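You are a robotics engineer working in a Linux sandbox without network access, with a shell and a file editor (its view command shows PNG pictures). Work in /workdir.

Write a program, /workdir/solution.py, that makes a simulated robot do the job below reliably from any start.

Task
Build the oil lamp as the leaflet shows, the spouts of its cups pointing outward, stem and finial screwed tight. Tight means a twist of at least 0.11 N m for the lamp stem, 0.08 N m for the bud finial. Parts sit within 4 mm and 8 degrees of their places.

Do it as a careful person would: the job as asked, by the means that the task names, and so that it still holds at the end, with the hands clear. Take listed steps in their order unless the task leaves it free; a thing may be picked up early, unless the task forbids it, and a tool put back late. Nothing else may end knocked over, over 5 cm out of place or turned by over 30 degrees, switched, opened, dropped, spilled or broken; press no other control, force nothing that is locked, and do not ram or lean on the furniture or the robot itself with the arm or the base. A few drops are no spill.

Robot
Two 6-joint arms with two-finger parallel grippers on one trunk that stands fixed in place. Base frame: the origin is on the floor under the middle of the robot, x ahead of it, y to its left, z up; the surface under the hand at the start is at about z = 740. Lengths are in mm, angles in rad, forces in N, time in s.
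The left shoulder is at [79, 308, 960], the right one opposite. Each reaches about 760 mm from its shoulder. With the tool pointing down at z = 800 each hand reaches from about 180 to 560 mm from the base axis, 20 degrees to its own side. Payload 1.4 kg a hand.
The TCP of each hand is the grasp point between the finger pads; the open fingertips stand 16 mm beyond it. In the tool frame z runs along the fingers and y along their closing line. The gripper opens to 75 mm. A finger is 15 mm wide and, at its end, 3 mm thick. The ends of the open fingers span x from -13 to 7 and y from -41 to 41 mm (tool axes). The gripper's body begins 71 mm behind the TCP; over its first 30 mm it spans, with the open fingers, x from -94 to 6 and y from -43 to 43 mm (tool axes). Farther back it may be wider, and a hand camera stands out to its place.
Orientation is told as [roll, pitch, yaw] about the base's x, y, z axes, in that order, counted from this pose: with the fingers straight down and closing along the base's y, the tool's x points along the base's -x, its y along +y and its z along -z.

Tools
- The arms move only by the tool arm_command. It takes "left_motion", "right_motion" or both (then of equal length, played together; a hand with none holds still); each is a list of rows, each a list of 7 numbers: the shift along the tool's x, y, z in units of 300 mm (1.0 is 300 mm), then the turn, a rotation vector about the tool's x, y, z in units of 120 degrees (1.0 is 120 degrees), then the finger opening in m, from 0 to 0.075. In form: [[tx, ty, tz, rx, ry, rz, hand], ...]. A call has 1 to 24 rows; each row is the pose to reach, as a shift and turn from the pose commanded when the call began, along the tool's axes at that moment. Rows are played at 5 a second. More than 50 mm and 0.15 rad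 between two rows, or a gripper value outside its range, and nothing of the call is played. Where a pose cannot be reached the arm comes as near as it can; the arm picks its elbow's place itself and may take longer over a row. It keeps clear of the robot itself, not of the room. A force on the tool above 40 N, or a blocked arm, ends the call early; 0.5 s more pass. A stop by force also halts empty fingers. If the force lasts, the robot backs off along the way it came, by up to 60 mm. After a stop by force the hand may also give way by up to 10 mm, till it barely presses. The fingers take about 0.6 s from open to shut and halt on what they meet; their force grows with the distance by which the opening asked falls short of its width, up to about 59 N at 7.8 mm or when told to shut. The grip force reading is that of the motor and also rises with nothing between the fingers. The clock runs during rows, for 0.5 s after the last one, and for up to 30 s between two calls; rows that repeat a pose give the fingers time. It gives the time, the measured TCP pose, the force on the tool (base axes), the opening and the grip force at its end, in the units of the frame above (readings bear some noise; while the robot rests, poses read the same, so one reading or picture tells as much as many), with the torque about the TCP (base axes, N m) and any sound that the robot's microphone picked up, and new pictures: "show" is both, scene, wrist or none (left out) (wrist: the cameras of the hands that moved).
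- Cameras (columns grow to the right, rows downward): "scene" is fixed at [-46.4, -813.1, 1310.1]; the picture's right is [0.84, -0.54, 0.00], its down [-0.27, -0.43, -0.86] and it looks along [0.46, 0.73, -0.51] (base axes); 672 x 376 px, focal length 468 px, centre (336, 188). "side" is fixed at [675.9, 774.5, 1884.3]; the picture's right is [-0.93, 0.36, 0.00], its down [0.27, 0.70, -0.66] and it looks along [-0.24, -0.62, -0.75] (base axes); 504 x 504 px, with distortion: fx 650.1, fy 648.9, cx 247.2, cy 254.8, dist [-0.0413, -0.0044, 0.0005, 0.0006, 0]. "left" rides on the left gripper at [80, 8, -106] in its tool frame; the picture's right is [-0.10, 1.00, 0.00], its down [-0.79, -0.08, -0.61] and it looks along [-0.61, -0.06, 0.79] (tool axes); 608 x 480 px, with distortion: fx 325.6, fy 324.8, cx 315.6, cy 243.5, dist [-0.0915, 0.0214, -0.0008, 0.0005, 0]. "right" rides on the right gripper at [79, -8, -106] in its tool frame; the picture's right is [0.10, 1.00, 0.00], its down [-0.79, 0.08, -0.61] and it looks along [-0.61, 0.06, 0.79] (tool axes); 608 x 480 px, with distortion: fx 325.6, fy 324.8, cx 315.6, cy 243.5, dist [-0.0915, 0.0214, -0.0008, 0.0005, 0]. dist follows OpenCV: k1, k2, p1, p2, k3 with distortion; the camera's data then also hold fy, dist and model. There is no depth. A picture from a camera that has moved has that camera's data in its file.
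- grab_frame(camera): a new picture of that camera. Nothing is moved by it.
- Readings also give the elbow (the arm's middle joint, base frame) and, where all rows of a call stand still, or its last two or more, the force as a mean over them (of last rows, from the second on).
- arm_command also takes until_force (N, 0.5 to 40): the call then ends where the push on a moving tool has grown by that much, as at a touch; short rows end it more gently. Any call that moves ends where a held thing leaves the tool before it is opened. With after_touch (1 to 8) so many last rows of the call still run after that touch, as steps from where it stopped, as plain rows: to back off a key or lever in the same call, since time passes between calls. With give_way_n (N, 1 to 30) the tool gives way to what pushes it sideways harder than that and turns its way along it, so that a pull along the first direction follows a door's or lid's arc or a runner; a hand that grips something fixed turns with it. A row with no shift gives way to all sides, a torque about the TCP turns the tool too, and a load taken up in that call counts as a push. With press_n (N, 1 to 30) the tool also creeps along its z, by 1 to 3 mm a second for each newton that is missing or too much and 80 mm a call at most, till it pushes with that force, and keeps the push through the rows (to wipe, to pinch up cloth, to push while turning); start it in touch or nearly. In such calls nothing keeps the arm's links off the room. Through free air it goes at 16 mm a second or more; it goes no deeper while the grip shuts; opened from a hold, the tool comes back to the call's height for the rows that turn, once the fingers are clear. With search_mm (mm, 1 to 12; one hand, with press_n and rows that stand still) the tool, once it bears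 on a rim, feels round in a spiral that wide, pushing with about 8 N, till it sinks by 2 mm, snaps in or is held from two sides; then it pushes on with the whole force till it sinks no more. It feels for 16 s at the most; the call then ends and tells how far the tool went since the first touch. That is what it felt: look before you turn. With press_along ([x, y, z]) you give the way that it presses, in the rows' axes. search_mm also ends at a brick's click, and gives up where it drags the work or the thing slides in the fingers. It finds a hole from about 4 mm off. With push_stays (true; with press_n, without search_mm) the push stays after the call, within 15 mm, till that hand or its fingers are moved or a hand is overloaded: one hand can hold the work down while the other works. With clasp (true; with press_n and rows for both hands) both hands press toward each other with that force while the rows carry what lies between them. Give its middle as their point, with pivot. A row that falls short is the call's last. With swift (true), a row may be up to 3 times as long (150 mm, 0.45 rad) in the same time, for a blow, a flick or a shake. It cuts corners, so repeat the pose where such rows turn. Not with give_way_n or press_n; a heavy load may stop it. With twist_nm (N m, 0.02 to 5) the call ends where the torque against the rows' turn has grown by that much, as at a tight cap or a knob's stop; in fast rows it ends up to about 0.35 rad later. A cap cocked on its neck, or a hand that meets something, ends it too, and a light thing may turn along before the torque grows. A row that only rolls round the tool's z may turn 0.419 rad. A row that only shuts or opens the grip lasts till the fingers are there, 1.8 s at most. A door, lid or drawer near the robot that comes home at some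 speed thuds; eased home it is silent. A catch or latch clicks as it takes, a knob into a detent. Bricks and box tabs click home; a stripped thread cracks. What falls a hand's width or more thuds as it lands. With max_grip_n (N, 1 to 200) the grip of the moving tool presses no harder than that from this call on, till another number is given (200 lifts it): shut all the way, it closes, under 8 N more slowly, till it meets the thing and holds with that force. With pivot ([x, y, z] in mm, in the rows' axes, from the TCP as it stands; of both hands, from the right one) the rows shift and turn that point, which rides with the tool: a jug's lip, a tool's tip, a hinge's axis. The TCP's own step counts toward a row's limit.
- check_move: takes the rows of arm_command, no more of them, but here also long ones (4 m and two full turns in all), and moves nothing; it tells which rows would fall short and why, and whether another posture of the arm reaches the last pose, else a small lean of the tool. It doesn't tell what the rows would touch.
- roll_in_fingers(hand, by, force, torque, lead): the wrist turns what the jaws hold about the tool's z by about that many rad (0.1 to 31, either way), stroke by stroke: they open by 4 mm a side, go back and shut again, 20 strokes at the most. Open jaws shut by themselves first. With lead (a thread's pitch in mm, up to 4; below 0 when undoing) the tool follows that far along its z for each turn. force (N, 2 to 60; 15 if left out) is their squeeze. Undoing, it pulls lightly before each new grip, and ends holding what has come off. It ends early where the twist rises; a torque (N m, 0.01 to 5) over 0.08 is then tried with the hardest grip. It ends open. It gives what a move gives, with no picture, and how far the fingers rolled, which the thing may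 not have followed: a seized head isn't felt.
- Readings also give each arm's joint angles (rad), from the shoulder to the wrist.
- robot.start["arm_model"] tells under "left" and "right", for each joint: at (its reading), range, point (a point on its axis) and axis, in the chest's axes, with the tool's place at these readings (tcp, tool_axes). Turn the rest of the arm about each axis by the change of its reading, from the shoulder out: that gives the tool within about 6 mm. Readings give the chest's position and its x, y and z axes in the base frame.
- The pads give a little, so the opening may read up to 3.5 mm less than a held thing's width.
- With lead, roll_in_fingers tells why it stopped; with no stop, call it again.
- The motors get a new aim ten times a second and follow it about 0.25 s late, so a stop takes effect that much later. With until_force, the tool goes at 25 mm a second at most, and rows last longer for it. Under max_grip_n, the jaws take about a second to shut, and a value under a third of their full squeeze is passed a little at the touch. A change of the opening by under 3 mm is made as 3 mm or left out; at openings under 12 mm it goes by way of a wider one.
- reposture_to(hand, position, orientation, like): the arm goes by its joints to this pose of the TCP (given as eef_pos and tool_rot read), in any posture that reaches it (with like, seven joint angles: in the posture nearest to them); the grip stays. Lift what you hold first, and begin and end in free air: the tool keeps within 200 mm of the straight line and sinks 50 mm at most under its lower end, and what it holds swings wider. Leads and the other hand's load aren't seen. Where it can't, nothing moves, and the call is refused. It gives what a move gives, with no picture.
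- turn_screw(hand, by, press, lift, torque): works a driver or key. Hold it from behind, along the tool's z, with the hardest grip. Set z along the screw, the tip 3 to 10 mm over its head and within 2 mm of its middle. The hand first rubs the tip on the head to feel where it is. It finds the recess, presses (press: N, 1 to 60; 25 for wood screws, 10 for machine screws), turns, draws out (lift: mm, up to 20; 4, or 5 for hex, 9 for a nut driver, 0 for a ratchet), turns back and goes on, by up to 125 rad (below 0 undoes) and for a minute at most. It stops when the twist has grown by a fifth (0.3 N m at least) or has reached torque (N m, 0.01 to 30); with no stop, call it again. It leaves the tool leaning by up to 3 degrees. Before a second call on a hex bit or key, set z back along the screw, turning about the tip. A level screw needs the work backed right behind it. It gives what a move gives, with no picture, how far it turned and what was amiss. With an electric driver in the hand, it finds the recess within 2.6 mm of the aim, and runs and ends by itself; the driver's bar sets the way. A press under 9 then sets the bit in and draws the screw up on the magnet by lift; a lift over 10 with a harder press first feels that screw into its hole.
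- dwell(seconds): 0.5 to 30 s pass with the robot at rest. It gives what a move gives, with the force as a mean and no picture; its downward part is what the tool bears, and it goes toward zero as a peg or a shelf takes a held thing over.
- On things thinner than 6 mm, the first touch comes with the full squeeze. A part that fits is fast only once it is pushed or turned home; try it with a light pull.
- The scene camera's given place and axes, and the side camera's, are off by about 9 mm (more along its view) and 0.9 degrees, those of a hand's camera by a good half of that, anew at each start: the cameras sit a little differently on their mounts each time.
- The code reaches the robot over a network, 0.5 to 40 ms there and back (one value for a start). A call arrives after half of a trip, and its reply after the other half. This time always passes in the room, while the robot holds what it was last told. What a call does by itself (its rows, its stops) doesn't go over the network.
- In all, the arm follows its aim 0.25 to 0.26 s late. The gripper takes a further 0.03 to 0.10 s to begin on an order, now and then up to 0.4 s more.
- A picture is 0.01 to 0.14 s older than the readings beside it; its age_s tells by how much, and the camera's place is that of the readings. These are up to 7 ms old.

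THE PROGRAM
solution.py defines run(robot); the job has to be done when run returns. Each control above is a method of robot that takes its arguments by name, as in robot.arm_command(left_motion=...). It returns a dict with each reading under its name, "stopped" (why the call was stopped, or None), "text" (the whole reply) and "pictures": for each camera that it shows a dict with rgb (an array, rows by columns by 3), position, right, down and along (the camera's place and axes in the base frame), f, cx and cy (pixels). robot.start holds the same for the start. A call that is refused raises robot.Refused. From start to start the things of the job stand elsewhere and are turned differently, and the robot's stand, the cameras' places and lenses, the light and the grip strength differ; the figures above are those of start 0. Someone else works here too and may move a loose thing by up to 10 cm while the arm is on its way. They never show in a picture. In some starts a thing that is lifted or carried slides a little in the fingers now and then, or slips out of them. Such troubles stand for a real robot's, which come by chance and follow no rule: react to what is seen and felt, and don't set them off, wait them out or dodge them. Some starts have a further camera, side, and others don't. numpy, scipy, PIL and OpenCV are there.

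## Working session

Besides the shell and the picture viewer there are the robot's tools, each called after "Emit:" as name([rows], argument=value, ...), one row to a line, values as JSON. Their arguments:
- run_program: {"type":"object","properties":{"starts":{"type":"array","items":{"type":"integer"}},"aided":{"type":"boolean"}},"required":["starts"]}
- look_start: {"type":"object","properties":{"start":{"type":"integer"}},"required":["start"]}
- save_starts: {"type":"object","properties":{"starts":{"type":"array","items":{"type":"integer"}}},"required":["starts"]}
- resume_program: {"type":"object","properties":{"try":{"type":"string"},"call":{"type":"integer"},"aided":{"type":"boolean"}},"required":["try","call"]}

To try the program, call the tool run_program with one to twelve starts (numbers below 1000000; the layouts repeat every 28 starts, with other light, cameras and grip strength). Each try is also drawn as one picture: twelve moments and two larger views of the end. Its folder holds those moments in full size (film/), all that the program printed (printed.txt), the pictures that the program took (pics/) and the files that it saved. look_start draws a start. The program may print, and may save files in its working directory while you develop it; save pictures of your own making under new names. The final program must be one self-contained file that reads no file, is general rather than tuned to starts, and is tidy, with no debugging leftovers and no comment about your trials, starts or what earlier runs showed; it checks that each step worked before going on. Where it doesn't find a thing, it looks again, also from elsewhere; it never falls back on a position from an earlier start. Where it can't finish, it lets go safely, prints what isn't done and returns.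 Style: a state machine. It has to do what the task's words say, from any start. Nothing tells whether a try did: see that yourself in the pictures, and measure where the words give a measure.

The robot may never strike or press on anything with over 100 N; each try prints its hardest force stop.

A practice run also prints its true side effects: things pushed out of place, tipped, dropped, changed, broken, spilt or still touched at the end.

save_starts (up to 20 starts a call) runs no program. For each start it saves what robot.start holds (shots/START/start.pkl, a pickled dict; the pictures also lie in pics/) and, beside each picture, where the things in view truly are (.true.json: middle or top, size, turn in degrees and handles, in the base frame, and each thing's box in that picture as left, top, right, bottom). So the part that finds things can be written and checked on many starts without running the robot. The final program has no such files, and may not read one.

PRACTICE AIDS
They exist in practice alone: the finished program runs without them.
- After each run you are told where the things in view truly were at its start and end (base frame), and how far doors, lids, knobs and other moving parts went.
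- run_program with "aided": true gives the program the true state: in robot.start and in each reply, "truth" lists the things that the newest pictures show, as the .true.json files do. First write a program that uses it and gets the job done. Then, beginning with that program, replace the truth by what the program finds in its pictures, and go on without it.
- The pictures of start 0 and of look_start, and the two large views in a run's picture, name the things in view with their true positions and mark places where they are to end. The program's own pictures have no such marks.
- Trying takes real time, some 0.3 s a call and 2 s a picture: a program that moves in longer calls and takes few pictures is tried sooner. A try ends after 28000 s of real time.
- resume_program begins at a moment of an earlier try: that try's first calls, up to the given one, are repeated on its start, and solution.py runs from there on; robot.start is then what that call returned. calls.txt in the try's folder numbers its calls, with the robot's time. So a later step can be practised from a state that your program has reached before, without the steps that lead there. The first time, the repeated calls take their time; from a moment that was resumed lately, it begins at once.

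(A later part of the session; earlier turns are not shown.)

```bash
cd /workdir; cat src/55_looking.py
```

```text
# ---------------------------------------------------------------------------------------------
# Finding things
# ---------------------------------------------------------------------------------------------

SEEN = 0.4
CLOSE = 310.0
DIRECTIONS = spin(ROLLS[::2])


def upright_freedom(pose, middle, shifts, turns):
    """Likely small steps of a body along and round the base's axes."""
    return freedom(shifts, turns, shift(middle) @ frame(pose[:3, :3].T))


def turn_merits(view, shape, poses, others):
    """How well each of several turns of a nearly round shape agrees with the picture."""
    contours = [Contour(view, shape, pose, others) for pose in poses]
    return np.array([(agreement(*contour.edges(4), 0, 1.3) - 0.3).sum() if len(contour) else 0 for contour in contours])


def find_board(views, lamp):
    """Pose of the board, from the felt that the views show round the lamp."""
    felt = np.concatenate([view.ground_of(blob, BOARD) for view in views for blob in blobs(view.materials.felt, 3000)])
    felt = thinned(felt[norm(felt - lamp) < 520], 4)
    turns = spin(heading(lamp) + np.arange(-45, 45, 0.25) * DEG)
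    widths = np.diff(np.percentile(turns[:, :3, 0] @ felt[::5].T, [0.5, 99.5], axis=1), axis=0)[0]
    axes = turns[widths.argmin()]
    low, high = np.percentile(apply(inv(axes), felt)[:, :2], [0.3, 99.7], axis=0)
    free = np.maximum(BOARD_HALF - (high - low) / 2 - 8, 0)
    middle = np.clip(apply(inv(axes), lamp)[:2], (low + high) / 2 - free, (low + high) / 2 + free)
    return axes @ shift(*middle, BOARD)


def find_leaflet(views, board):
    """The leaflet as (shape, pose): a sheet that leans back from the line where its paper meets the table."""
    paper = []
    for view in views:
        for blob in blobs(view.materials.white, 500):
            points = apply(inv(board), view.ground_of(blob, TABLE))
            points = thinned(points[(abs(points[:, :2] - [290, 0]) < [170, 450]).all(1)], 8)
            paper += [points] * (len(points) > 60)
    if not paper:
        return None
    paper = thinned(np.concatenate(paper), 4)
    turns = spin(np.arange(-40, 41) * DEG)
    depths = turns[:, :3, 0] @ paper.T
    fronts = np.percentile(depths, 0.4, axis=1)
    best = (depths < fronts[:, None] + 20).sum(1).argmax()
    along = (paper @ turns[best, :3, 1])[depths[best] < fronts[best] + 20]
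    low, high = np.percentile(along, [1, 99])
    half = max(high - low, 2 * LEAFLET_WIDTH - (high - low) - 30) / 2 + 8
    edge = np.linspace([0, -half, 0], [0, half, 0], 12)
    sheet = loft([np.r_[edge[::-1], edge + 2 * X] + z * Z for z in np.linspace(0, 360, 10)])
    return (Shape([sheet], brass=False),
            board @ turns[best] @ shift(fronts[best] - 2, (low + high) / 2, TABLE - BOARD) @ turn(LEAFLET_LEAN * Y))


class Looking:
    """Both hands at the bench. One works at a time, while the other waits at its side."""

    def __init__(self, robot):
        self.hands = [Hand(robot, "left"), Hand(robot, "right")]
        self.bench = Bench()
        self.away = set()
        self.views, self.sightings, self.fingers, self.places = [], [], [], []

    def travel(self, hand, tool, hold=1):
        for other in self.hands:
            if other is not hand:
                self.park(other)
        self.away.discard(hand)
        hand.sync()
        hand.follow(*route(hand, tool, self.bench.obstacles()), hold=hold)
        self.check_grip(hand)

    def park(self, hand):
        if hand not in self.away:
            side = np.sign(hand.shoulder[1])
            hand.sync()
            pose = shift(hand.shoulder + [130, 215 * side, 1000]) @ spin(side * 55 * DEG) @ DOWN
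            hand.follow(*route(hand, pose, self.bench.obstacles()), hold=0)
            self.away.add(hand)

    def check_grip(self, hand):
        if hand.part and hand.reading("opening") < 0.5 * hand.width:
            raise Interrupted(f"the {hand.part.kind.name} has slipped out of the fingers")

    def look_from(self, hand, tool):
        """A view from this tool pose, or from as near to it as the arm gets."""
        hand.asked = 0 if hand.part else OPEN
        with contextlib.suppress(OutOfReach):
            self.travel(hand, tool)
        view = hand.look()
        view.blockers += [(hand.part.kind.shape, view.tool @ hand.held)] if hand.part else []
        return view

    def outlooks(self, hand, targets, ranges, yaws, pitches, lowest=875):
        """Tool poses in free air from which the camera sees one of the targets."""
        targets = np.reshape(targets, (-1, 1, 1, 1, 3))
        azimuth = heading(targets - hand.shoulder)
        turns = turn(-toward(azimuth + np.pi / 2) * np.reshape(pitches, (-1, 1)) * DEG) @ spin(
            azimuth + np.reshape(yaws, (-1, 1)) * DEG) @ DOWN
        camera = turns @ hand.mount()
        ray = unit(camera[..., :3, 2] - 0.3 * camera[..., :3, 1])
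        tools = (shift(targets - camera[..., :3, 3] - ray * np.reshape(ranges, (-1, 1, 1, 1))) @ turns).reshape(-1, 4, 4)
        tools = tools[(tools[:, 2, 3] > lowest) & (hand.strain(tools) < 1.5)]
        return tools[self.bench.obstacles().clearance(tools, (hand_balls(hand) if hand.part else gripper_balls(OPEN))[::2], 40) > 35]

    # The lamp, which also serves to calibrate the arms

    def spot_lamp(self, view):
        """Best match of the lamp anywhere in a view."""
        body, materials = self.bench.lamp_body(), view.materials
        points = np.concatenate([apply(pose, shape.skin) for shape, pose in body])
        uneven = any(len(self.bench.fitted_of(kind)) % 5 for kind in (ARMS, CUPS))
        turns = np.arange(0, 360 if uneven else 72, 9 if self.bench.fitted else 24) * DEG
        best = Fit(None, 0, None, 0)
        for blob in blobs(materials.metal, 1500)[:3]:
            if materials.felt[grown(blob, 6) & ~grown(blob, 3)].mean() > 0.35:
                middle = view.ground_of(blob, BOARD + 30).mean(0)
                poses = standing(np.c_[np.tile(middle[:2], (len(turns), 1)), turns])
                evidence = np.where(blob, 1, -0.7 * ~(materials.metal | materials.hidden)).astype(np.float32)
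                for _ in range(2):
                    poses, merits = overlay(view, points, 4, poses, evidence, blob)
                for pose in poses[np.argsort(-merits)[:3]]:
                    found = fit(view, body, pose, freedom([5, 5, 7], [0.035, 0.035, 0.12], shift(0, 0, 40)), searches=3)
                    if found.count > 120 and found.score > best.score:
                        best = found
        return best

    def see_lamp(self, view, doubt=2.0, turns=(0,)):
        """Corrects the lamp's pose, where it is about doubt mm off and has turned by about one of these degrees."""
        lamp, hand = self.bench.lamp, view.hand
        others = [(hand.part.kind.shape, view.tool @ hand.held)] if hand.part else []
        modes = freedom([doubt, doubt, 1], [0.004, 0.004, 0.012 * doubt], shift(0, 0, 70))
        found = max((fit(view, self.bench.lamp_body(), standing(place_of(lamp.pose) + angle * DEG * Z), modes, others,
                         1 + (doubt > 2)) for angle in turns), key=lambda each: each.score)
        self.lamp_score = found.score  #DEV
        if doubt > 3 or found.score < SEEN: note("lamp", view, [(shape, found.pose @ M) for shape, M in self.bench.lamp_body()], found.score, found.count, step_of(inv(lamp.pose) @ found.pose))  #DEV
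        if found.score < SEEN and doubt < 4:
            return self.see_lamp(view, 5, turns)
        if found.score < SEEN - 0.1:
            raise Interrupted("the lamp is not where it was")
        lamp.pose = found.pose

    def see_fingers(self, view):
        """Measures the camera's seat by the fingers, which stand still in its pictures."""
        hand = view.hand
        if not hand.part and sum(who is hand for who, _, _ in self.fingers) < 3:
            (shape, tool), view.blockers = view.blockers[0], []
            found = fit(view, shape, tool, freedom([5, 5, 7], 0.6 * DEG, hand.mount()), searches=2)
            note("fingers", None, [], hand.name, found.score, step_of(inv(hand.given_mount) @ inv(found.pose) @ view.pose))  #DEV
            if found.score > 0.55:
                self.fingers.append((hand, inv(view.pose) @ found.pose, whitening(found.information, freedom(0.3, 0.2 * DEG))))
                self.places = calibrate(self.hands, self.sightings, self.fingers, self.places)
            hand.locate(view)

    def overlook(self, hand, target, ranges=(330, 380, 430)):
        """A view of a place from well above it, if the hand has one."""
        tools = self.outlooks(hand, target, ranges, (-60, -30, 0, 30, 60), (0, 12, 24, 36), 930)
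        return self.look_from(hand, tools[np.argmin(hand.strain(tools) + lean_of(tools @ DOWN))]) if len(tools) else None

    def find_lamp(self, hand=None):
        """Looks from ever wider round the front of the robot till the lamp shows; gives the hand that saw it."""
        spots = [(450, -60), (450, 60), (400, -330), (400, 330), (600, -200), (600, 200), (250, -560), (250, 560)]
        for x, y in ([self.bench.lamp.pose[:2, 3]] if self.bench.lamp else []) + spots:
            view = self.overlook(hand or self.hands[int(y < 0)], (x, y, BOARD))
            if not view:
                continue
            self.see_fingers(view)
            self.views.append(view)
            found = self.spot_lamp(view)
            note("lamp?", view, [(shape, found.pose @ M) for shape, M in self.bench.lamp_body() if found.pose is not None], found.score, found.count)  #DEV
            if found.score > 0.45:
                self.bench.lamp = Part(BASES, standing(place_of(found.pose)))
                return view.hand
        raise Interrupted("the lamp's base is nowhere to be seen")

    def sight_base(self, hand, view, sure):
        """Adds a view of the base to the calibration."""
        lamp = self.bench.lamp
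        found = fit(view, BASE, lamp.pose, freedom(3.5, 0.015, shift(0, 0, 50)), searches=2)
        if not sure or found.score < 0.45:
            found = max(found, self.spot_lamp(view), key=lambda each: each.score)
        note("base", view, [(BASE, found.pose)], hand.name, found.score, found.count, step_of(inv(lamp.pose) @ found.pose))  #DEV
        if found.score > 0.45 and found.count > 120:
            twist = heading((inv(lamp.pose) @ found.pose)[:3, 0])
            unturn = spin(wrap(twist, SLOTS[1]) - twist)
            pose, axes = found.pose @ unturn, np.kron(np.eye(2), unturn[:3, :3])
            if norm(pose[:2, 3] - lamp.pose[:2, 3]) > (15 if sure else 50):
                self.places.append(place_of(pose))
            white = whitening(axes.T @ found.information @ axes, freedom(0.5, 0.15 * DEG, inv(pose) @ view.tool))
            self.sightings.append((hand, len(self.places) - 1, view.joints, inv(view.pose) @ pose, white))
            self.places = calibrate(self.hands, self.sightings, self.fingers, self.places)
            lamp.pose = standing(self.places[-1])

    def calibrate_hand(self, hand, count):
        """Looks at the base in postures that differ as much as they can."""
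        tried = [sighting[2] for sighting in self.sightings if sighting[0] is hand]
        for _ in range(count + 4):
            seen = sum(sighting[0] is hand for sighting in self.sightings)
            if seen >= count:
                break
            tools = self.outlooks(hand, apply(self.bench.lamp.pose, 45 * Z), (200, 240, 290, 350, 430, 520),
                                  np.arange(-100, 101, 20), (-12, 0, 12, 24, 36), 905)
            if not len(tools):
                break
            joints = hand.joints_for(tools)[0]
            novelty = norm((joints[:, None] - (tried or [hand.joints + 9])) * [1.5, 1, 1, 1, 1, 0.5]).min(1)
            distance = norm((tools @ hand.mount())[:, :3, 3] - self.bench.lamp.middle)
            merit = np.minimum(novelty, 1.2) - distance / 330 - 0.1 * norm(joints - hand.joints) - 0.2 * hand.strain(tools)
            view = self.look_from(hand, tools[merit.argmax()])
            tried.append(view.joints)
            self.see_fingers(view)
            self.sight_base(hand, view, seen >= 3)
            self.views.append(view)
        note("errors", None, [], hand.name, hand.errors[:6].tolist() and (hand.errors[:6] / DEG).round(2).tolist(), hand.errors[6:12], (hand.errors[12:] / DEG), self.places[-1] / [1, 1, DEG])  #DEV

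    # The board and the loose parts

    def map_furniture(self):
        for view in self.views:
            view.hand.locate(view)
        self.bench.board = find_board(self.views, standing(self.places[0])[:3, 3])
        self.bench.leaflet = find_leaflet(self.views, self.bench.board)

    def missing(self, kind):
        known = self.bench.fitted + self.bench.loose + [hand.part for hand in self.hands if hand.part]
        return kind.count - sum(part.kind is kind for part in known)

    def judge(self, view, kind, guess, others, doubt=3.0, tilt=0.03):
        """Fits a part; its merit tells how well its edges and its metal show."""
        modes = upright_freedom(guess, kind.shape.centre, [doubt, doubt, 3], [tilt, tilt, max(tilt, 0.12)])
        found = fit(view, kind.shape, guess, modes, others, 2)
        if kind is CUPS and found.score > SEEN - 0.1:
            turns = found.pose @ spin(ROLLS)
            found = fit(view, CUP, turns[turn_merits(view, CUP, turns, others).argmax()], modes / 3, others, 0)
        points = apply(found.pose, kind.shape.skin)
        shown = view.sample(~view.materials.hidden, points).mean()
        metal = view.sample(view.materials.metal, points).mean() / max(shown, 0.7)
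        return Part(kind, found.pose, found.score * min(metal / 0.7, 1) * (found.count > 25))

    def recognise(self, view, blob, unknown, others, any_way):
        """The part that explains a blob best; any_way also tries turns in which it could not rest on its own."""
        materials, guesses = view.materials, []
        evidence = np.where(blob, 1, np.where(materials.felt, -1, -0.5) * ~unknown).astype(np.float32)
        spot = np.median(view.ground_of(blob, BOARD + 12, 1), 0)
        spot[2] = self.bench.floor(spot)
        for kind in LEAFLET_ORDER:
            if self.bench.free_seats(kind):
                turns = (spin(ROLLS[::1 + (kind is CUPS)])[:, None] @ np.r_[kind.rests, kind.falls]).reshape(-1, 4, 4)
                if any_way and self.missing(kind) > 0:
                    turns = np.r_[turns, frame(Rotation.random(1200 if kind is ARMS else 250, 1).as_matrix())]
                elif not any_way:
                    turns = turns[lean_of(turns) < 130 * DEG]
                if kind.round:
                    turns = turns[np.unique(np.round(8 * turns[:, :3, 2]), axis=0, return_index=True)[1]]
                poses, merits = overlay(view, kind.shape.fine_skin, 2, kind.resting(turns, spot), evidence, blob)
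                merits *= np.where(lean_of(poses) > 130 * DEG, 0.9, 1)
                guesses += [(merits[k], kind, poses[k]) for k in np.argsort(-merits)[:12 if any_way else 3]]
        guesses.sort(key=lambda guess: -guess[0])
        best, most = None, -np.inf
        for cover, kind, pose in guesses[:20 if any_way else 7]:
            if cover > 0.6 * guesses[0][0] and norm(apply(pose, kind.shape.centre) - spot) < 90:
                level = (self.bench.floor(apply(pose, kind.shape.skin)) == spot[2]).all()
                for tilt in (0.03,) if level and not any_way else (0.03, 0.2):
                    part = self.judge(view, kind, pose, others, tilt=tilt)
                    mask = view.silhouette([(kind.shape, part.pose)])
                    merit = part.merit + 0.5 * (evidence * mask).sum() / blob.sum() - 0.1 * tilt
                    points = apply(part.pose, kind.shape.skin)
                    afloat = abs((points[:, 2] - self.bench.floor(points)).min())
                    merit -= 0.12 * (lean_of(part.pose) > 130 * DEG) + 0.012 * max(afloat - 3, 0)
                    if merit > most:
                        best, most = part, merit
        return best

    def enlist(self, part):
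        """Adds a loose part to the known ones; of too many of a kind the least sure is dropped."""
        loose = self.bench.loose
        loose.append(part)
        if self.missing(part.kind) < 0:
            loose.remove(min((other for other in loose if other.kind is part.kind), key=lambda other: other.merit))

    def scan(self, view, any_way=False):
        """Brings the loose parts up to date with a view; gives the masks of what it hides and of unexplained metal."""
        bench, materials, eye = self.bench, view.materials, view.pose[:3, 3]
        hidden = materials.hidden | grown(view.silhouette(bench.lamp_shapes() + bench.furniture()), 4)
        for part in list(bench.loose):
            points = apply(part.pose, part.kind.shape.skin)
            shown = view.sample(~hidden, points).mean()
            if shown > 0.5 and view.sample(grown(materials.metal, 3) & ~hidden, points).mean() < 0.35 * shown:
                note("gone", view, [(part.kind.shape, part.pose)], part.kind.name, part.middle)  #DEV
                bench.loose.remove(part)
        for seat in bench.board @ RACK_SEATS if self.missing(ARMS) > 0 else []:
            middle = apply(seat, ARM.centre)
            if norm(middle - eye) < CLOSE + 40 and all(norm(part.middle - middle) > 18 for part in bench.loose):
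                part = self.judge(view, ARMS, seat, bench.shapes(), 4)
                note("rack", view, [(ARM, part.pose)], part.merit, step_of(inv(seat) @ part.pose))  #DEV
                if part.merit > SEEN:
                    self.enlist(part)
        rest = grown(grown(materials.metal & ~hidden, -1), 1)
        for blob in blobs(rest, 60):
            for _ in range(3):
                known = grown(view.silhouette([(part.kind.shape, part.pose) for part in bench.loose]), 4)
                rest &= ~known
                piece = (blobs(blob & rest, 60) or [None])[0]
                if piece is None:
                    break
                spot = view.ground_of(piece, BOARD + 12, 1).mean(0)
                area = piece.sum() * (apply(inv(view.pose), spot)[2] / view.focal[0]) ** 2
                beside = any(norm(part.middle - spot) < part.kind.shape.radius + 4 for part in bench.loose)
                if area < (260 if beside else 110) or not self.in_region(spot):
                    rest &= ~piece
                    continue
                cut = np.pad(materials.hidden[2:-2, 2:-2], 2, constant_values=True)[grown(piece, 3) & ~piece].mean()
                if norm(spot - eye) > CLOSE or cut > 0.15:
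                    break
                part = self.recognise(view, piece, hidden | known, bench.shapes(), any_way)
                if part: note("part", view, [(part.kind.shape, part.pose)], part.kind.name, part.merit, part.middle, lean_of(part.pose) / DEG, heading(part.pose[:3, 0]) / DEG, area)  #DEV
                if not part or part.merit < SEEN:
                    break
                self.enlist(part)
        return hidden, rest

    def in_region(self, points):
        local = apply(inv(self.bench.board), points)
        return (abs(local[..., :2] - [50, 0]) < [240, 480]).all(-1)

    def explore(self, near=None, looks=24):
        """Looks over the bench, first round a given place, till all parts are known."""
        cells = apply(self.bench.board, np.mgrid[-175:286:15, -470:471:15, 12:13].reshape(3, -1).T)
        doubts = np.ones(len(cells)) if near is None else 0.05 + 20 * np.exp(-(norm((cells - near)[:, :2]) / 90) ** 2)
        tries, metal = np.zeros(len(cells)), np.zeros(len(cells), bool)
        targets = apply(self.bench.board, np.mgrid[-130:231:90, -420:421:105, 12:13].reshape(3, -1).T)
        choices = [(hand, tool) for hand in self.hands
                   for tool in self.outlooks(hand, targets, (215, 260, 330), (-70, -25, 25, 70), (-8, 8, 24))]
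        sides = np.array([self.hands.index(hand) for hand, _ in choices])
        seen = apply(inv(np.array([tool @ hand.mount() for hand, tool in choices])), cells).astype(np.float32)
        across, down, distances = abs(seen[..., 0] / seen[..., 2]), seen[..., 1] / seen[..., 2], norm(seen)
        shows = (seen[..., 2] > 0) & (down > -0.66) & (across < 0.8) & ((down < -0.25) | (down < 0.2) & (across < 0.2))
        lamp = cKDTree(np.concatenate([apply(pose, shape.skin) for shape, pose in self.bench.lamp_shapes()])[::3])
        behind = np.flatnonzero(norm((cells - self.bench.lamp.middle)[:, :2]) < 190)
        eyes = np.array([(tool @ hand.mount())[:3, 3] for hand, tool in choices])[:, None]
        for part in (0.15, 0.25, 0.35):
            shows[:, behind] &= lamp.query(cells[behind] + part * (eyes - cells[behind]), distance_upper_bound=16)[0] > 16
        for _ in range(looks):
            if not any(self.missing(kind) > 0 for kind in LEAFLET_ORDER):
                break
            sharp = np.clip((CLOSE - 15 - distances) / 50, 0, 1.5)
            gains = (shows * np.where(metal, sharp, 0.4 * (distances < 450) + 0.4 * sharp)) @ doubts
            gains *= np.where([hand in self.away for hand in self.hands], 0.4, 1)[sides]
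            best = gains.argmax()
            if gains[best] < 0.3:
                break
            view = self.look_from(*choices[best])
            if near is None:
                self.views.append(view)
                self.map_furniture()
            hidden, rest = self.scan(view, (tries[shows[best] & metal] >= 2).any())
            shown = view.sample(~hidden, cells) & (distances[best] < 450)
            found = view.sample(grown(rest, 5), cells)
            tries += shows[best]
            metal = found | metal & ~shown
            doubts = np.where(found, 40 * 0.4 ** tries, np.where(shown, 0, np.where(shows[best], 0.3, 1) * doubts))
            shows[best] = False
            note("explored", view, self.bench.shapes(), choices[best][0].name, gains[best], doubts.sum(), metal.sum(), [self.missing(kind) for kind in LEAFLET_ORDER])  #DEV
```

```bash
cd /workdir; cat src/40_hand.py src/50_bench.py
```

```text
# ---------------------------------------------------------------------------------------------
# One arm: kinematics, calibration and moves
# ---------------------------------------------------------------------------------------------

OPEN = 75.0
FINE = np.array([np.inf, np.inf, np.inf, 0.0013, 0.0015, 0.008])


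class Kinematics:
    """Forward and closed-form inverse kinematics of the six moving joints."""

    def __init__(self, model, chest):
        moving = np.flatnonzero(np.diff(model["range"])[:, 0] > 0)
        self.at, self.range = np.array(model["at"])[moving], np.array(model["range"])[moving]
        self.points, self.axes = np.array(model["point"])[moving] + chest, unit(np.array(model["axis"])[moving])
        self.home = frame(Rotation.from_matrix(np.transpose(model["tool_axes"])).as_matrix(), model["tcp"] + chest)
        along = np.linalg.lstsq(np.c_[self.axes[4], -self.axes[5]], self.points[5] - self.points[4], rcond=None)[0]
        wrist = self.points[4] + along[0] * self.axes[4]
        self.wrist = apply(inv(self.home), wrist)
        self.offset = norm((self.points[1] - self.points[0])[:2])
        self.links = norm(np.diff(np.r_[self.points[1:4], [wrist]], axis=0))
        at_home = self.angles(self.home)[0]
        self.sense = np.sign(np.diag(wrap(self.angles(self.forward(self.at + 0.02 * np.eye(6)))[0] - at_home)))
        self.zero = self.at - self.sense * at_home

    def chain(self, joints):
        """How each link has moved from home."""
        moves = [np.eye(4)]
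        for point, axis, angle in zip(self.points, self.axes, np.moveaxis(joints - self.at, -1, 0)):
            moves.append(moves[-1] @ turn(np.multiply.outer(angle, axis), point))
        return moves[1:]

    def forward(self, joints):
        return self.chain(joints)[-1] @ self.home

    def jacobian(self, joints):
        """Small step of the tool, in its own frame, for each joint's turn."""
        return step_of(inv(self.forward(joints)) @ self.forward(joints + 1e-5 * np.eye(6))).T / 1e-5

    def weight(self, joints):
        """Rough torque of gravity on each joint, in N m."""
        moves = self.chain(joints)
        middles = [self.points[0], self.points[1:3].mean(0), self.points[2:4].mean(0), self.points[4], self.points[5],
                   apply(self.home, [-40, 0, -95])]
        masses = [0, 1.5, 1.0, 0.45, 0.4, 0.7]
        return np.stack([sum(np.cross(apply(moves[k], middles[k]) - apply(moves[j], self.points[j]),
                                      -9.81e-3 * masses[k] * Z) * (moves[j][..., :3, :3] @ self.axes[j])
                             for k in range(j, 6)).sum(-1) for j in range(6)], -1)

    def angles(self, tool):
        upper, fore, short = self.links
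        wrist = apply(tool, self.wrist) - [*self.points[0, :2], self.points[1, 2]]
        azimuth = heading(wrist)
        out, side = toward(azimuth), toward(azimuth + np.pi / 2)
        pitch = np.arctan2(tool[..., 2, 2], (tool[..., :3, 2] * out).sum(-1))
        far = norm(wrist[..., :2]) - self.offset - short * np.cos(pitch)
        high = wrist[..., 2] - short * np.sin(pitch)
        span = np.hypot(far, high)
        elbow = np.arccos(np.clip((span ** 2 - upper ** 2 - fore ** 2) / (2 * upper * fore), -1, 1))
        shoulder = np.arctan2(high, far) + np.arctan2(fore * np.sin(elbow), upper + fore * np.cos(elbow))
        top = np.multiply.outer(np.cos(pitch), Z) - np.sin(pitch)[..., None] * out
        roll = np.arctan2((top * tool[..., :3, 1]).sum(-1), -(top * tool[..., :3, 0]).sum(-1))
        swing = np.arcsin(np.clip((tool[..., :3, 2] * side).sum(-1), -1, 1))
        return np.stack([azimuth, shoulder, elbow, wrap(shoulder - elbow - pitch), swing, roll], -1), upper + fore - span

    def inverse(self, tool):
        """Joints for a tool pose, and how far they stay from their limits (below 0: out of reach)."""
        angles, slack = self.angles(tool)
        joints = self.zero + self.sense * angles
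        room = np.minimum(joints - self.range[:, 0], self.range[:, 1] - joints).min(-1)
        return joints, np.minimum(room, slack / 100)


class Interrupted(Exception):
    """A step did not go as planned."""


class OutOfReach(Interrupted):
    """An arm could not get to a pose."""


class Resisted(Interrupted):
    """A turn has met the twist at which it was to stop."""


class Hand:
    """An arm with its gripper and camera. Poses are true ones, as far as the calibration knows."""

    def __init__(self, robot, name):
        self.robot, self.name, self.reply = robot, name, robot.start
        self.kinematics = Kinematics(robot.start["arm_model"][name], np.array(robot.start["chest position"]))
        self.shoulder = self.kinematics.points[0] * [1, 1, 0]
        self.given_mount = inv(self.read_pose()) @ View(robot.start["pictures"][name]).given
        self.errors = np.zeros(16)
        self.lags = np.array([[-7, -21, -13, -10, -8, -9], [6, 14, 7, 8, 8, 9]]) / 1000
        self.taps = np.full((2, 6), 0.019)
        self.aim = self.joints
        self.synced = False
        self.asked = OPEN
        self.part = self.held = self.width = self.match = None

    # Calibration: joint zeros (6), the camera's seat (6) and the sag of joints 2 to 5 (4).

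    def deviation(self, joints, errors=None):
        errors = self.errors if errors is None else errors
        return errors[:6] + np.r_[0, errors[12:], 0] * self.kinematics.weight(joints)

    def mount(self, errors=None):
        return self.given_mount @ nudge((self.errors if errors is None else errors)[6:12])

    def tool_at(self, joints, errors=None):
        return self.kinematics.forward(joints + self.deviation(joints, errors))

    def joints_for(self, tool):
        joints, room = self.kinematics.inverse(tool)
        joints = joints - self.deviation(joints)
        limits = self.kinematics.range
        return joints, np.minimum(room, np.minimum(joints - limits[:, 0], limits[:, 1] - joints).min(-1))

    def strain(self, tools):
        """Cost of tool poses near the joints' limits or the robot's stand; infinite beyond them."""
        room = self.joints_for(tools)[1]
        balls = apply(tools, [[0, 0, 0], [-20, 0, -45], [-44, 0, -90], [-44, 0, -166], [-44, 0, -230], [87, 0, -116]])
        over = np.stack([balls[..., 0], abs(balls[..., 1]), balls[..., 2]], -1) - [174, 435, 880]
        stand = norm(np.maximum(over, 0)) + np.minimum(over.max(-1), 0)
        shoulder = np.hypot(norm((balls - self.shoulder)[..., :2]), np.maximum(balls[..., 2] - 993, 0)) - 70
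        gap = (np.minimum(stand, shoulder) - [7, 35, 50, 24, 5, -8]).min(-1)
        cost = np.maximum(1 - room / 0.25, 0) ** 2 + 2 * np.maximum(1 - gap / 35, 0) ** 2
        return np.where((room > 0.03) & (gap > 0), cost, np.inf)

    # Readings

    def reading(self, what):
        return self.reply[f"{self.name}_{what}"]

    def read_pose(self):
        return frame(Rotation.from_euler("xyz", self.reading("tool_rot")).as_matrix(), self.reading("eef_pos")) @ DOWN

    @property
    def joints(self):
        return self.kinematics.inverse(self.read_pose())[0]

    @property
    def tool(self):
        return self.tool_at(self.joints)

    def look(self):
        return self.view_of(self.robot.grab_frame(camera=self.name)["pictures"][self.name])

    def view_of(self, picture):
        view = View(picture)
        view.joints = self.kinematics.inverse(view.given @ inv(self.given_mount))[0]
        view.hand, view.opening, view.last_row = self, self.reading("opening"), 345
        self.locate(view)
        return view

    def locate(self, view):
        view.tool = self.tool_at(view.joints)
        view.pose = view.tool @ self.mount()
        view.blockers = [(finger_shape(view.opening), view.tool)]

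    # Moves

    def command(self, steps, **options):
        """Plays small steps (n x 6) from the commanded pose."""
        rows = np.c_[steps / np.repeat([300, 120 * DEG], 3), np.full(len(steps), self.asked / 1000)]
        self.reply = self.robot.arm_command(**{self.name + "_motion": rows.tolist()}, **options)
        short = [key for key in self.reply if "out of reach" in key]
        if self.reply["stopped"] or short:
            self.aim, self.synced = self.joints, False
            if not self.reply["stopped"]:
                return OutOfReach(short[0])
            resisted = "twist_nm" in options and any(word in self.reply["stopped"] for word in ("twist", "torque"))
            return (Resisted if resisted else Interrupted)(self.reply["stopped"])

    def sync(self):
        """Makes the commanded pose known again; needs free air."""
        if not self.synced:
            pose = self.read_pose()
            self.aim = self.joints
            self.reply = self.robot.reposture_to(
                hand=self.name, position=pose[:3, 3].tolist(),
                orientation=Rotation.from_matrix((pose @ DOWN)[:3, :3]).as_euler("xyz").tolist(),
                like=list(self.reading("joint angles")))
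            self.synced = True

    def play(self, aims, hold=1, **options):
        """Leads the motors through these joint angles."""
        aims = np.r_[aims, np.tile(aims[-1], (hold, 1))]
        for first in range(0, len(aims), 24):
            part = aims[first:first + 24]
            steps = step_of(inv(self.kinematics.forward(self.aim)) @ self.kinematics.forward(part))
            trouble = self.command(steps, **options)
            if trouble:
                raise trouble
            self.aim = part[-1]

    def follow(self, path, pace=40.0, hold=1, **options):
        """Runs along joint angles, with the aim ahead of each joint by what its friction takes."""
        path = np.r_[[self.joints], path]
        lead, aims = self.aim - path[0], [self.aim]
        for before, after in zip(path, path[1:]):
            lead = np.clip(lead + 4 * (after - before), *self.lags)
            goal = np.clip(after + lead, *(self.kinematics.range + [0.01, -0.01]).T)
            between = np.linspace(aims[-1], goal, 9)
            poses = self.kinematics.forward(between)
            steps = step_of(inv(poses[:-1]) @ poses[1:])
            count = 8 * max(norm(steps[:, :3]).max() / pace, norm(steps[:, 3:]).max() / 0.14)
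            aims += list(np.linspace(aims[-1], goal, int(count) + 2)[1:])
        self.play(np.array(aims[1:]), hold, **options)
        with open("moves.pkl", "ab") as f: __import__("pickle").dump((self.name, path, np.array(aims), self.joints, hold, self.part and self.part.kind.name), f)  #DEV
        return lead

    def line(self, tool, pace=15.0, hold=1, touching=False):
        """Moves the tool straight to a pose; in free air it learns how far the joints lag."""
        start, before = self.tool, self.joints
        step = step_of(inv(start) @ tool)
        count = int(max(norm(step[:3]) / pace, norm(step[3:]) / 0.12)) + 1
        joints, room = self.joints_for(start @ nudge(np.linspace(0, 1, count + 1)[1:, None] * step))
        if room.min() < -0.005:
            raise OutOfReach("out of reach")
        lead = self.follow(joints, 45.0, hold)
        if not touching:
            learnt = (self.lags == lead) & (abs(self.joints - before) > 0.008)
            self.lags += 0.4 * learnt * np.clip(self.aim - self.joints - lead, -0.008, 0.008)

    def creep(self, step):
        """Turns the sticky wrist joints by a small step, with short taps whose strength it learns."""
        goal = self.joints + step
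        for _ in range(9):
            before = self.joints
            off = (goal - before).clip(-0.05, 0.05) * (abs(goal - before) > FINE)
            if not off.any():
                break
            aim, way = np.r_[self.aim[:3], (before + self.lags.mean(0))[3:]] + off, ((off > 0).astype(int), range(6))
            self.play(np.array([aim + np.sign(off) * (self.taps[way] + abs(off).clip(max=0.008)), aim]), 0)
            share = np.divide(self.joints - before, off, out=np.ones(6), where=off != 0)
            self.taps[way] = np.clip(self.taps[way] + 0.0015 * (share < 0.3) - 0.002 * (share > 1.7), 0.006, 0.035)
            note("    tap", None, [], off[3:] * 1000, (self.joints - before)[3:] * 1000, self.taps[way][3:] * 1000)  #DEV

    def relax(self):
        """Stops pushing: aims each joint at the middle of the play that its friction gives it."""
        self.play((self.joints + self.lags.mean(0))[None], 0)

    def grip(self, opening, **options):
        self.asked = float(np.clip(opening, 0, OPEN))
        self.command(np.zeros((2, 6)), **options)
        return self.reading("opening")


def calibrate(hands, sightings, fingers, places):
    """Fits the hands' errors and the base's places (x, y, turn) to what the cameras saw.

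    A sighting is (hand, place's index, joints, base in the camera's frame, whitening matrix);
    fingers holds (hand, tool in the camera's frame, whitening matrix).
    """
    spread = np.r_[np.array([0.7, 1, 1, 1.2, 1, 3]) * DEG, 5, 5, 7, [0.5 * DEG] * 3, np.array([0.05, 0.1, 0.3, 0.3]) * DEG]
    seen = [[np.array(column) for column in zip(*(s[1:] for s in sightings if s[0] is hand))] for hand in hands]

    def misfit(values):
        errors, spots = values[:16 * len(hands)].reshape(-1, 16) * spread, values[16 * len(hands):].reshape(-1, 3)
        bases = standing(spots)
        parts = [values[:16 * len(hands)], (spots - np.reshape(places, (-1, 3))).ravel() * 0.01]
        for hand, error, data in zip(hands, errors, seen):
            parts += [white @ step_of(inv(local) @ inv(hand.mount(error))) for who, local, white in fingers if who is hand]
            if data:
                index, joints, local, white = data
                off = step_of(inv(local) @ inv(hand.tool_at(joints, error) @ hand.mount(error)) @ bases[index])
                off = (white @ off[..., None])[..., 0]
                parts.append((off / (1 + (norm(off)[:, None] / 5) ** 2) ** 0.25).ravel())
        return np.concatenate(parts)

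    start = np.r_[np.ravel([hand.errors / spread for hand in hands]), np.ravel(places)]
    values = least_squares(misfit, start, x_scale="jac", max_nfev=8).x
    for hand, errors in zip(hands, values[:16 * len(hands)].reshape(-1, 16)):
        hand.errors = errors * spread
    return list(values[16 * len(hands):].reshape(-1, 3))


def whitening(information, slack):
    """Matrix that scales a fit's error to unit size, allowing for slack (modes) besides the picture's noise."""
    covariance = np.linalg.inv(information + 1e-6 * np.eye(6)) * 4 + slack @ slack.T
    return np.linalg.cholesky(np.linalg.inv(covariance)).T



# ---------------------------------------------------------------------------------------------
# What stands where, and how a hand keeps clear of it
# ---------------------------------------------------------------------------------------------

BOARD_HALF = np.array([160.0, 370.0])
LEAFLET_WIDTH, LEAFLET_LEAN = 430.0, 24 * DEG
RACK = Shape([block(-13, 13, 101, 0, 36)], brass=False), shift(0, 250, 0)
RACK_SEATS = [shift(-1, 166 + 42 * k, 36) @ turn(2 * DEG * Y) for k in range(5)]


class Part:
    """A part with its pose: in the base frame while it is loose, in the lamp's once it has a seat."""

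    def __init__(self, kind, pose, merit=0.0):
        self.kind, self.pose, self.merit = kind, pose, merit
        self.seat, self.tight = None, False

    @property
    def middle(self):
        return apply(self.pose, self.kind.shape.centre)


class Bench:
    """The board with its rack, the leaflet, the lamp and the loose parts."""

    def __init__(self):
        self.board = self.lamp = self.leaflet = self.site = None
        self.fitted, self.loose = [], []

    def turned(self, angle):
        """The bench as it would be with the lamp turned."""
        other = copy.copy(self)
        other.lamp = Part(BASES, self.lamp.pose @ spin(angle))
        return other

    def on_board(self, points, margin=0):
        return (abs(apply(inv(self.board), points)[..., :2]) < BOARD_HALF - margin).all(-1)

    def floor(self, points):
        return BOARD if self.board is None else np.where(self.on_board(points, -2), BOARD, TABLE)

    def pose_of(self, part):
        return self.lamp.pose @ part.pose if part in self.fitted else part.pose

    def fitted_of(self, kind):
        return {part.seat: part for part in self.fitted if part.kind is kind}

    def free_seats(self, kind):
        return [seat for seat in range(kind.count) if seat not in self.fitted_of(kind)]

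    def bearer(self, kind, seat):
        """The arm that bears a cup's seat."""
        return self.fitted_of(ARMS).get(seat) if kind is CUPS else None

    def seat_pose(self, kind, seat):
        arm = self.bearer(kind, seat)
        return self.lamp.pose @ (arm.pose @ ON_PEG if arm else kind.seats[seat])

    def lamp_body(self, *without):
        return [(BASE, np.eye(4))] + [(part.kind.shape, part.pose) for part in self.fitted if part not in without]

    def lamp_shapes(self, *without):
        shown = self.lamp and self.lamp not in without
        return [(shape, self.lamp.pose @ pose) for shape, pose in self.lamp_body(*without)] if shown else []

    def furniture(self):
        rack = [] if self.board is None else [(RACK[0], self.board @ RACK[1])]
        return rack + [self.leaflet] * bool(self.leaflet)

    def shapes(self, *without):
        return self.furniture() + self.lamp_shapes(*without) + [
            (part.kind.shape, part.pose) for part in self.loose if part not in without]

    def reserved(self):
        """Shapes that fill the lamp's way to its site, and the room that it will take there."""
        way = np.linspace(self.site, self.lamp.pose[:3, 3], int(norm(self.site - self.lamp.pose[:3, 3]) / 35) + 1, endpoint=False)
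        return [(CROWN, shift(self.site))] + [(BASE, shift(spot)) for spot in way]

    def obstacles(self, *without, later=False):
        shapes = self.shapes(*without) + (self.reserved() if later else [])
        return Obstacles(np.concatenate([np.zeros((1, 3)), *(apply(pose, shape.skin) for shape, pose in shapes)]), self.floor)


class Obstacles:
    def __init__(self, points, floor):
        self.tree, self.floor = cKDTree(points), floor

    def clearance(self, poses, balls, enough=25):
        """Least gap between balls that ride with each pose and anything else."""
        centres = apply(poses.reshape(-1, 4, 4), balls[:, :3])
        gaps = centres[..., 2] - self.floor(centres)
        for group in (balls[:, 3] < 12, balls[:, 3] >= 12):
            if group.any():
                near = self.tree.query(centres[:, group], distance_upper_bound=balls[group, 3].max() + enough)[0]
                gaps[:, group] = np.minimum(gaps[:, group], near)
        return np.minimum((gaps - balls[:, 3]).min(1), enough).reshape(poses.shape[:-2])


def hand_balls(hand):
    """Balls that fill a hand and the part that it holds."""
    balls = gripper_balls(hand.reading("opening") if hand.part else max(hand.asked, hand.reading("opening")))
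    if hand.part:
        load = hand.part.kind.balls
        balls = np.r_[balls, np.c_[apply(hand.held, load[:, :3]), load[:, 3]]]
    return balls


def effort(hand, tools, openings, obstacles, lift=30):
    """Cost of working at these tool poses, which are reached from behind and left upward."""
    shape = tools.shape[:-2]
    tools, openings = tools.reshape(-1, 4, 4), np.broadcast_to(np.minimum(openings, OPEN), shape).ravel()
    slant = abs(tools[:, 2, 1])
    costs = np.where((slant < 0.45) & (tools[:, 2, 2] < -0.5), (slant / 0.2) ** 2, np.inf)
    for poses, weight in ((tools, 1), (tools @ shift(0, 0, -40), 0.3), (shift(0, 0, lift) @ tools, 0.3)):
        left = np.isfinite(costs)
        if left.any():
            costs[left] += weight * hand.strain(poses[left])
    for opening in np.unique(openings):
        balls = gripper_balls(opening)
        tips, fingers, body = balls[:, 2] >= -10, (balls[:, 2] < -10) & (balls[:, 2] > -70), balls[:, 2] <= -70
        for poses, group, least, wanted in ((tools, tips, -3, 3), (tools, fingers, -2, 10), (tools, body, 3, 22),
                                            (tools @ shift(0, 0, -36), slice(None), -1, 10),
                                            (shift(0, 0, 34) @ tools, slice(None), -1, 10)):
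            left = np.isfinite(costs) & (openings == opening)
            if left.any():
                gaps = obstacles.clearance(poses[left], balls[group], wanted)
                costs[left] += np.where(gaps > least, 2 * (1 - gaps / wanted) ** 2, np.inf)
    return costs.reshape(shape)


def blindness(eyes, target, obstacles):
    """Cost of camera places whose view of a low point is blocked."""
    points = target + np.linspace(0.1, 0.9, 25)[:, None] * (eyes[..., None, :] - target)
    gaps = obstacles.tree.query(points, distance_upper_bound=14)[0]
    gaps = np.where(points[..., 2] > target[2] + 30, gaps, 14).min(-1).clip(max=14)
    return np.where(gaps > 4, 4 * (1 - gaps / 14) ** 2, np.inf)


def waypoints(hand, pose, scattered):
    """Tool poses near a pose: raised and drawn in, and so many scattered at random."""
    inward = unit((hand.shoulder - pose[:3, 3]) * [1, 1, 0])
    plain = [up * Z + back * inward for up in (0, 25, 55, 100, 150, 210) for back in (0, 50, 110, 180, -60)][1:]
    steps = (RNG.normal(size=(scattered, 6)) + [0, 0, 0.7, 0, 0, 0]) * np.geomspace(15, 130, scattered)[:, None]
    return np.r_[shift(np.array(plain)) @ pose, shift(steps[:, :3]) @ pose @ turn(0.003 * steps[:, 3:])]


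def route(hand, goal, obstacles):
    """Joint angles that lead to a tool pose round the obstacles, and the pace that suits their clearance."""
    balls = hand_balls(hand)
    ends = np.array([hand.tool, goal])
    at_ends = obstacles.clearance(ends, balls)

    def clear(tools):
        away = norm(apply(tools, balls[::12, :3])[:, None] - apply(ends, balls[::12, :3])).max(-1)
        wanted = np.minimum(margin, (at_ends - 2 + margin / 88 * away).min(1))
        return (np.isfinite(hand.strain(tools)) | (away.min(1) < 25)) & (obstacles.clearance(tools, balls) >= wanted)

    for margin, scattered, pace in ((22, 0, 40), (12, 40, 22), (5, 80, 10)):
        vias = np.concatenate([waypoints(hand, end, scattered) for end in ends])
        nodes = hand.joints_for(np.r_[ends, vias[np.isfinite(hand.strain(vias)) & clear(vias)]])[0]
        lengths = norm((nodes[:, None] - nodes) * [400, 400, 300, 150, 100, 30]) + 30
        free = functools.cache(lambda a, b: clear(hand.tool_at(np.linspace(nodes[a], nodes[b], int(lengths[a, b] / 12) + 1))).all())
        for _ in range(500):
            onward, path = dijkstra(lengths, indices=1, return_predecessors=True)[1], [0]
            while onward[path[-1]] >= 0:
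                path.append(onward[path[-1]])
            blocked = next((leg for leg in zip(path, path[1:]) if not free(*leg)), None)
            if not blocked:
                break
            lengths[blocked] = lengths[blocked[::-1]] = np.inf
        if path[-1] == 1 and not blocked:
            if margin < 22: note("route", None, [], margin, len(path), _)  #DEV
            return nodes[np.repeat(path, 2)[2:-1]], pace
    __import__("pickle").dump((hand.name, hand.errors, ends, balls, obstacles.tree.data), open("noway.pkl", "wb"))  #DEV
    raise OutOfReach("no free way for the arm")
```

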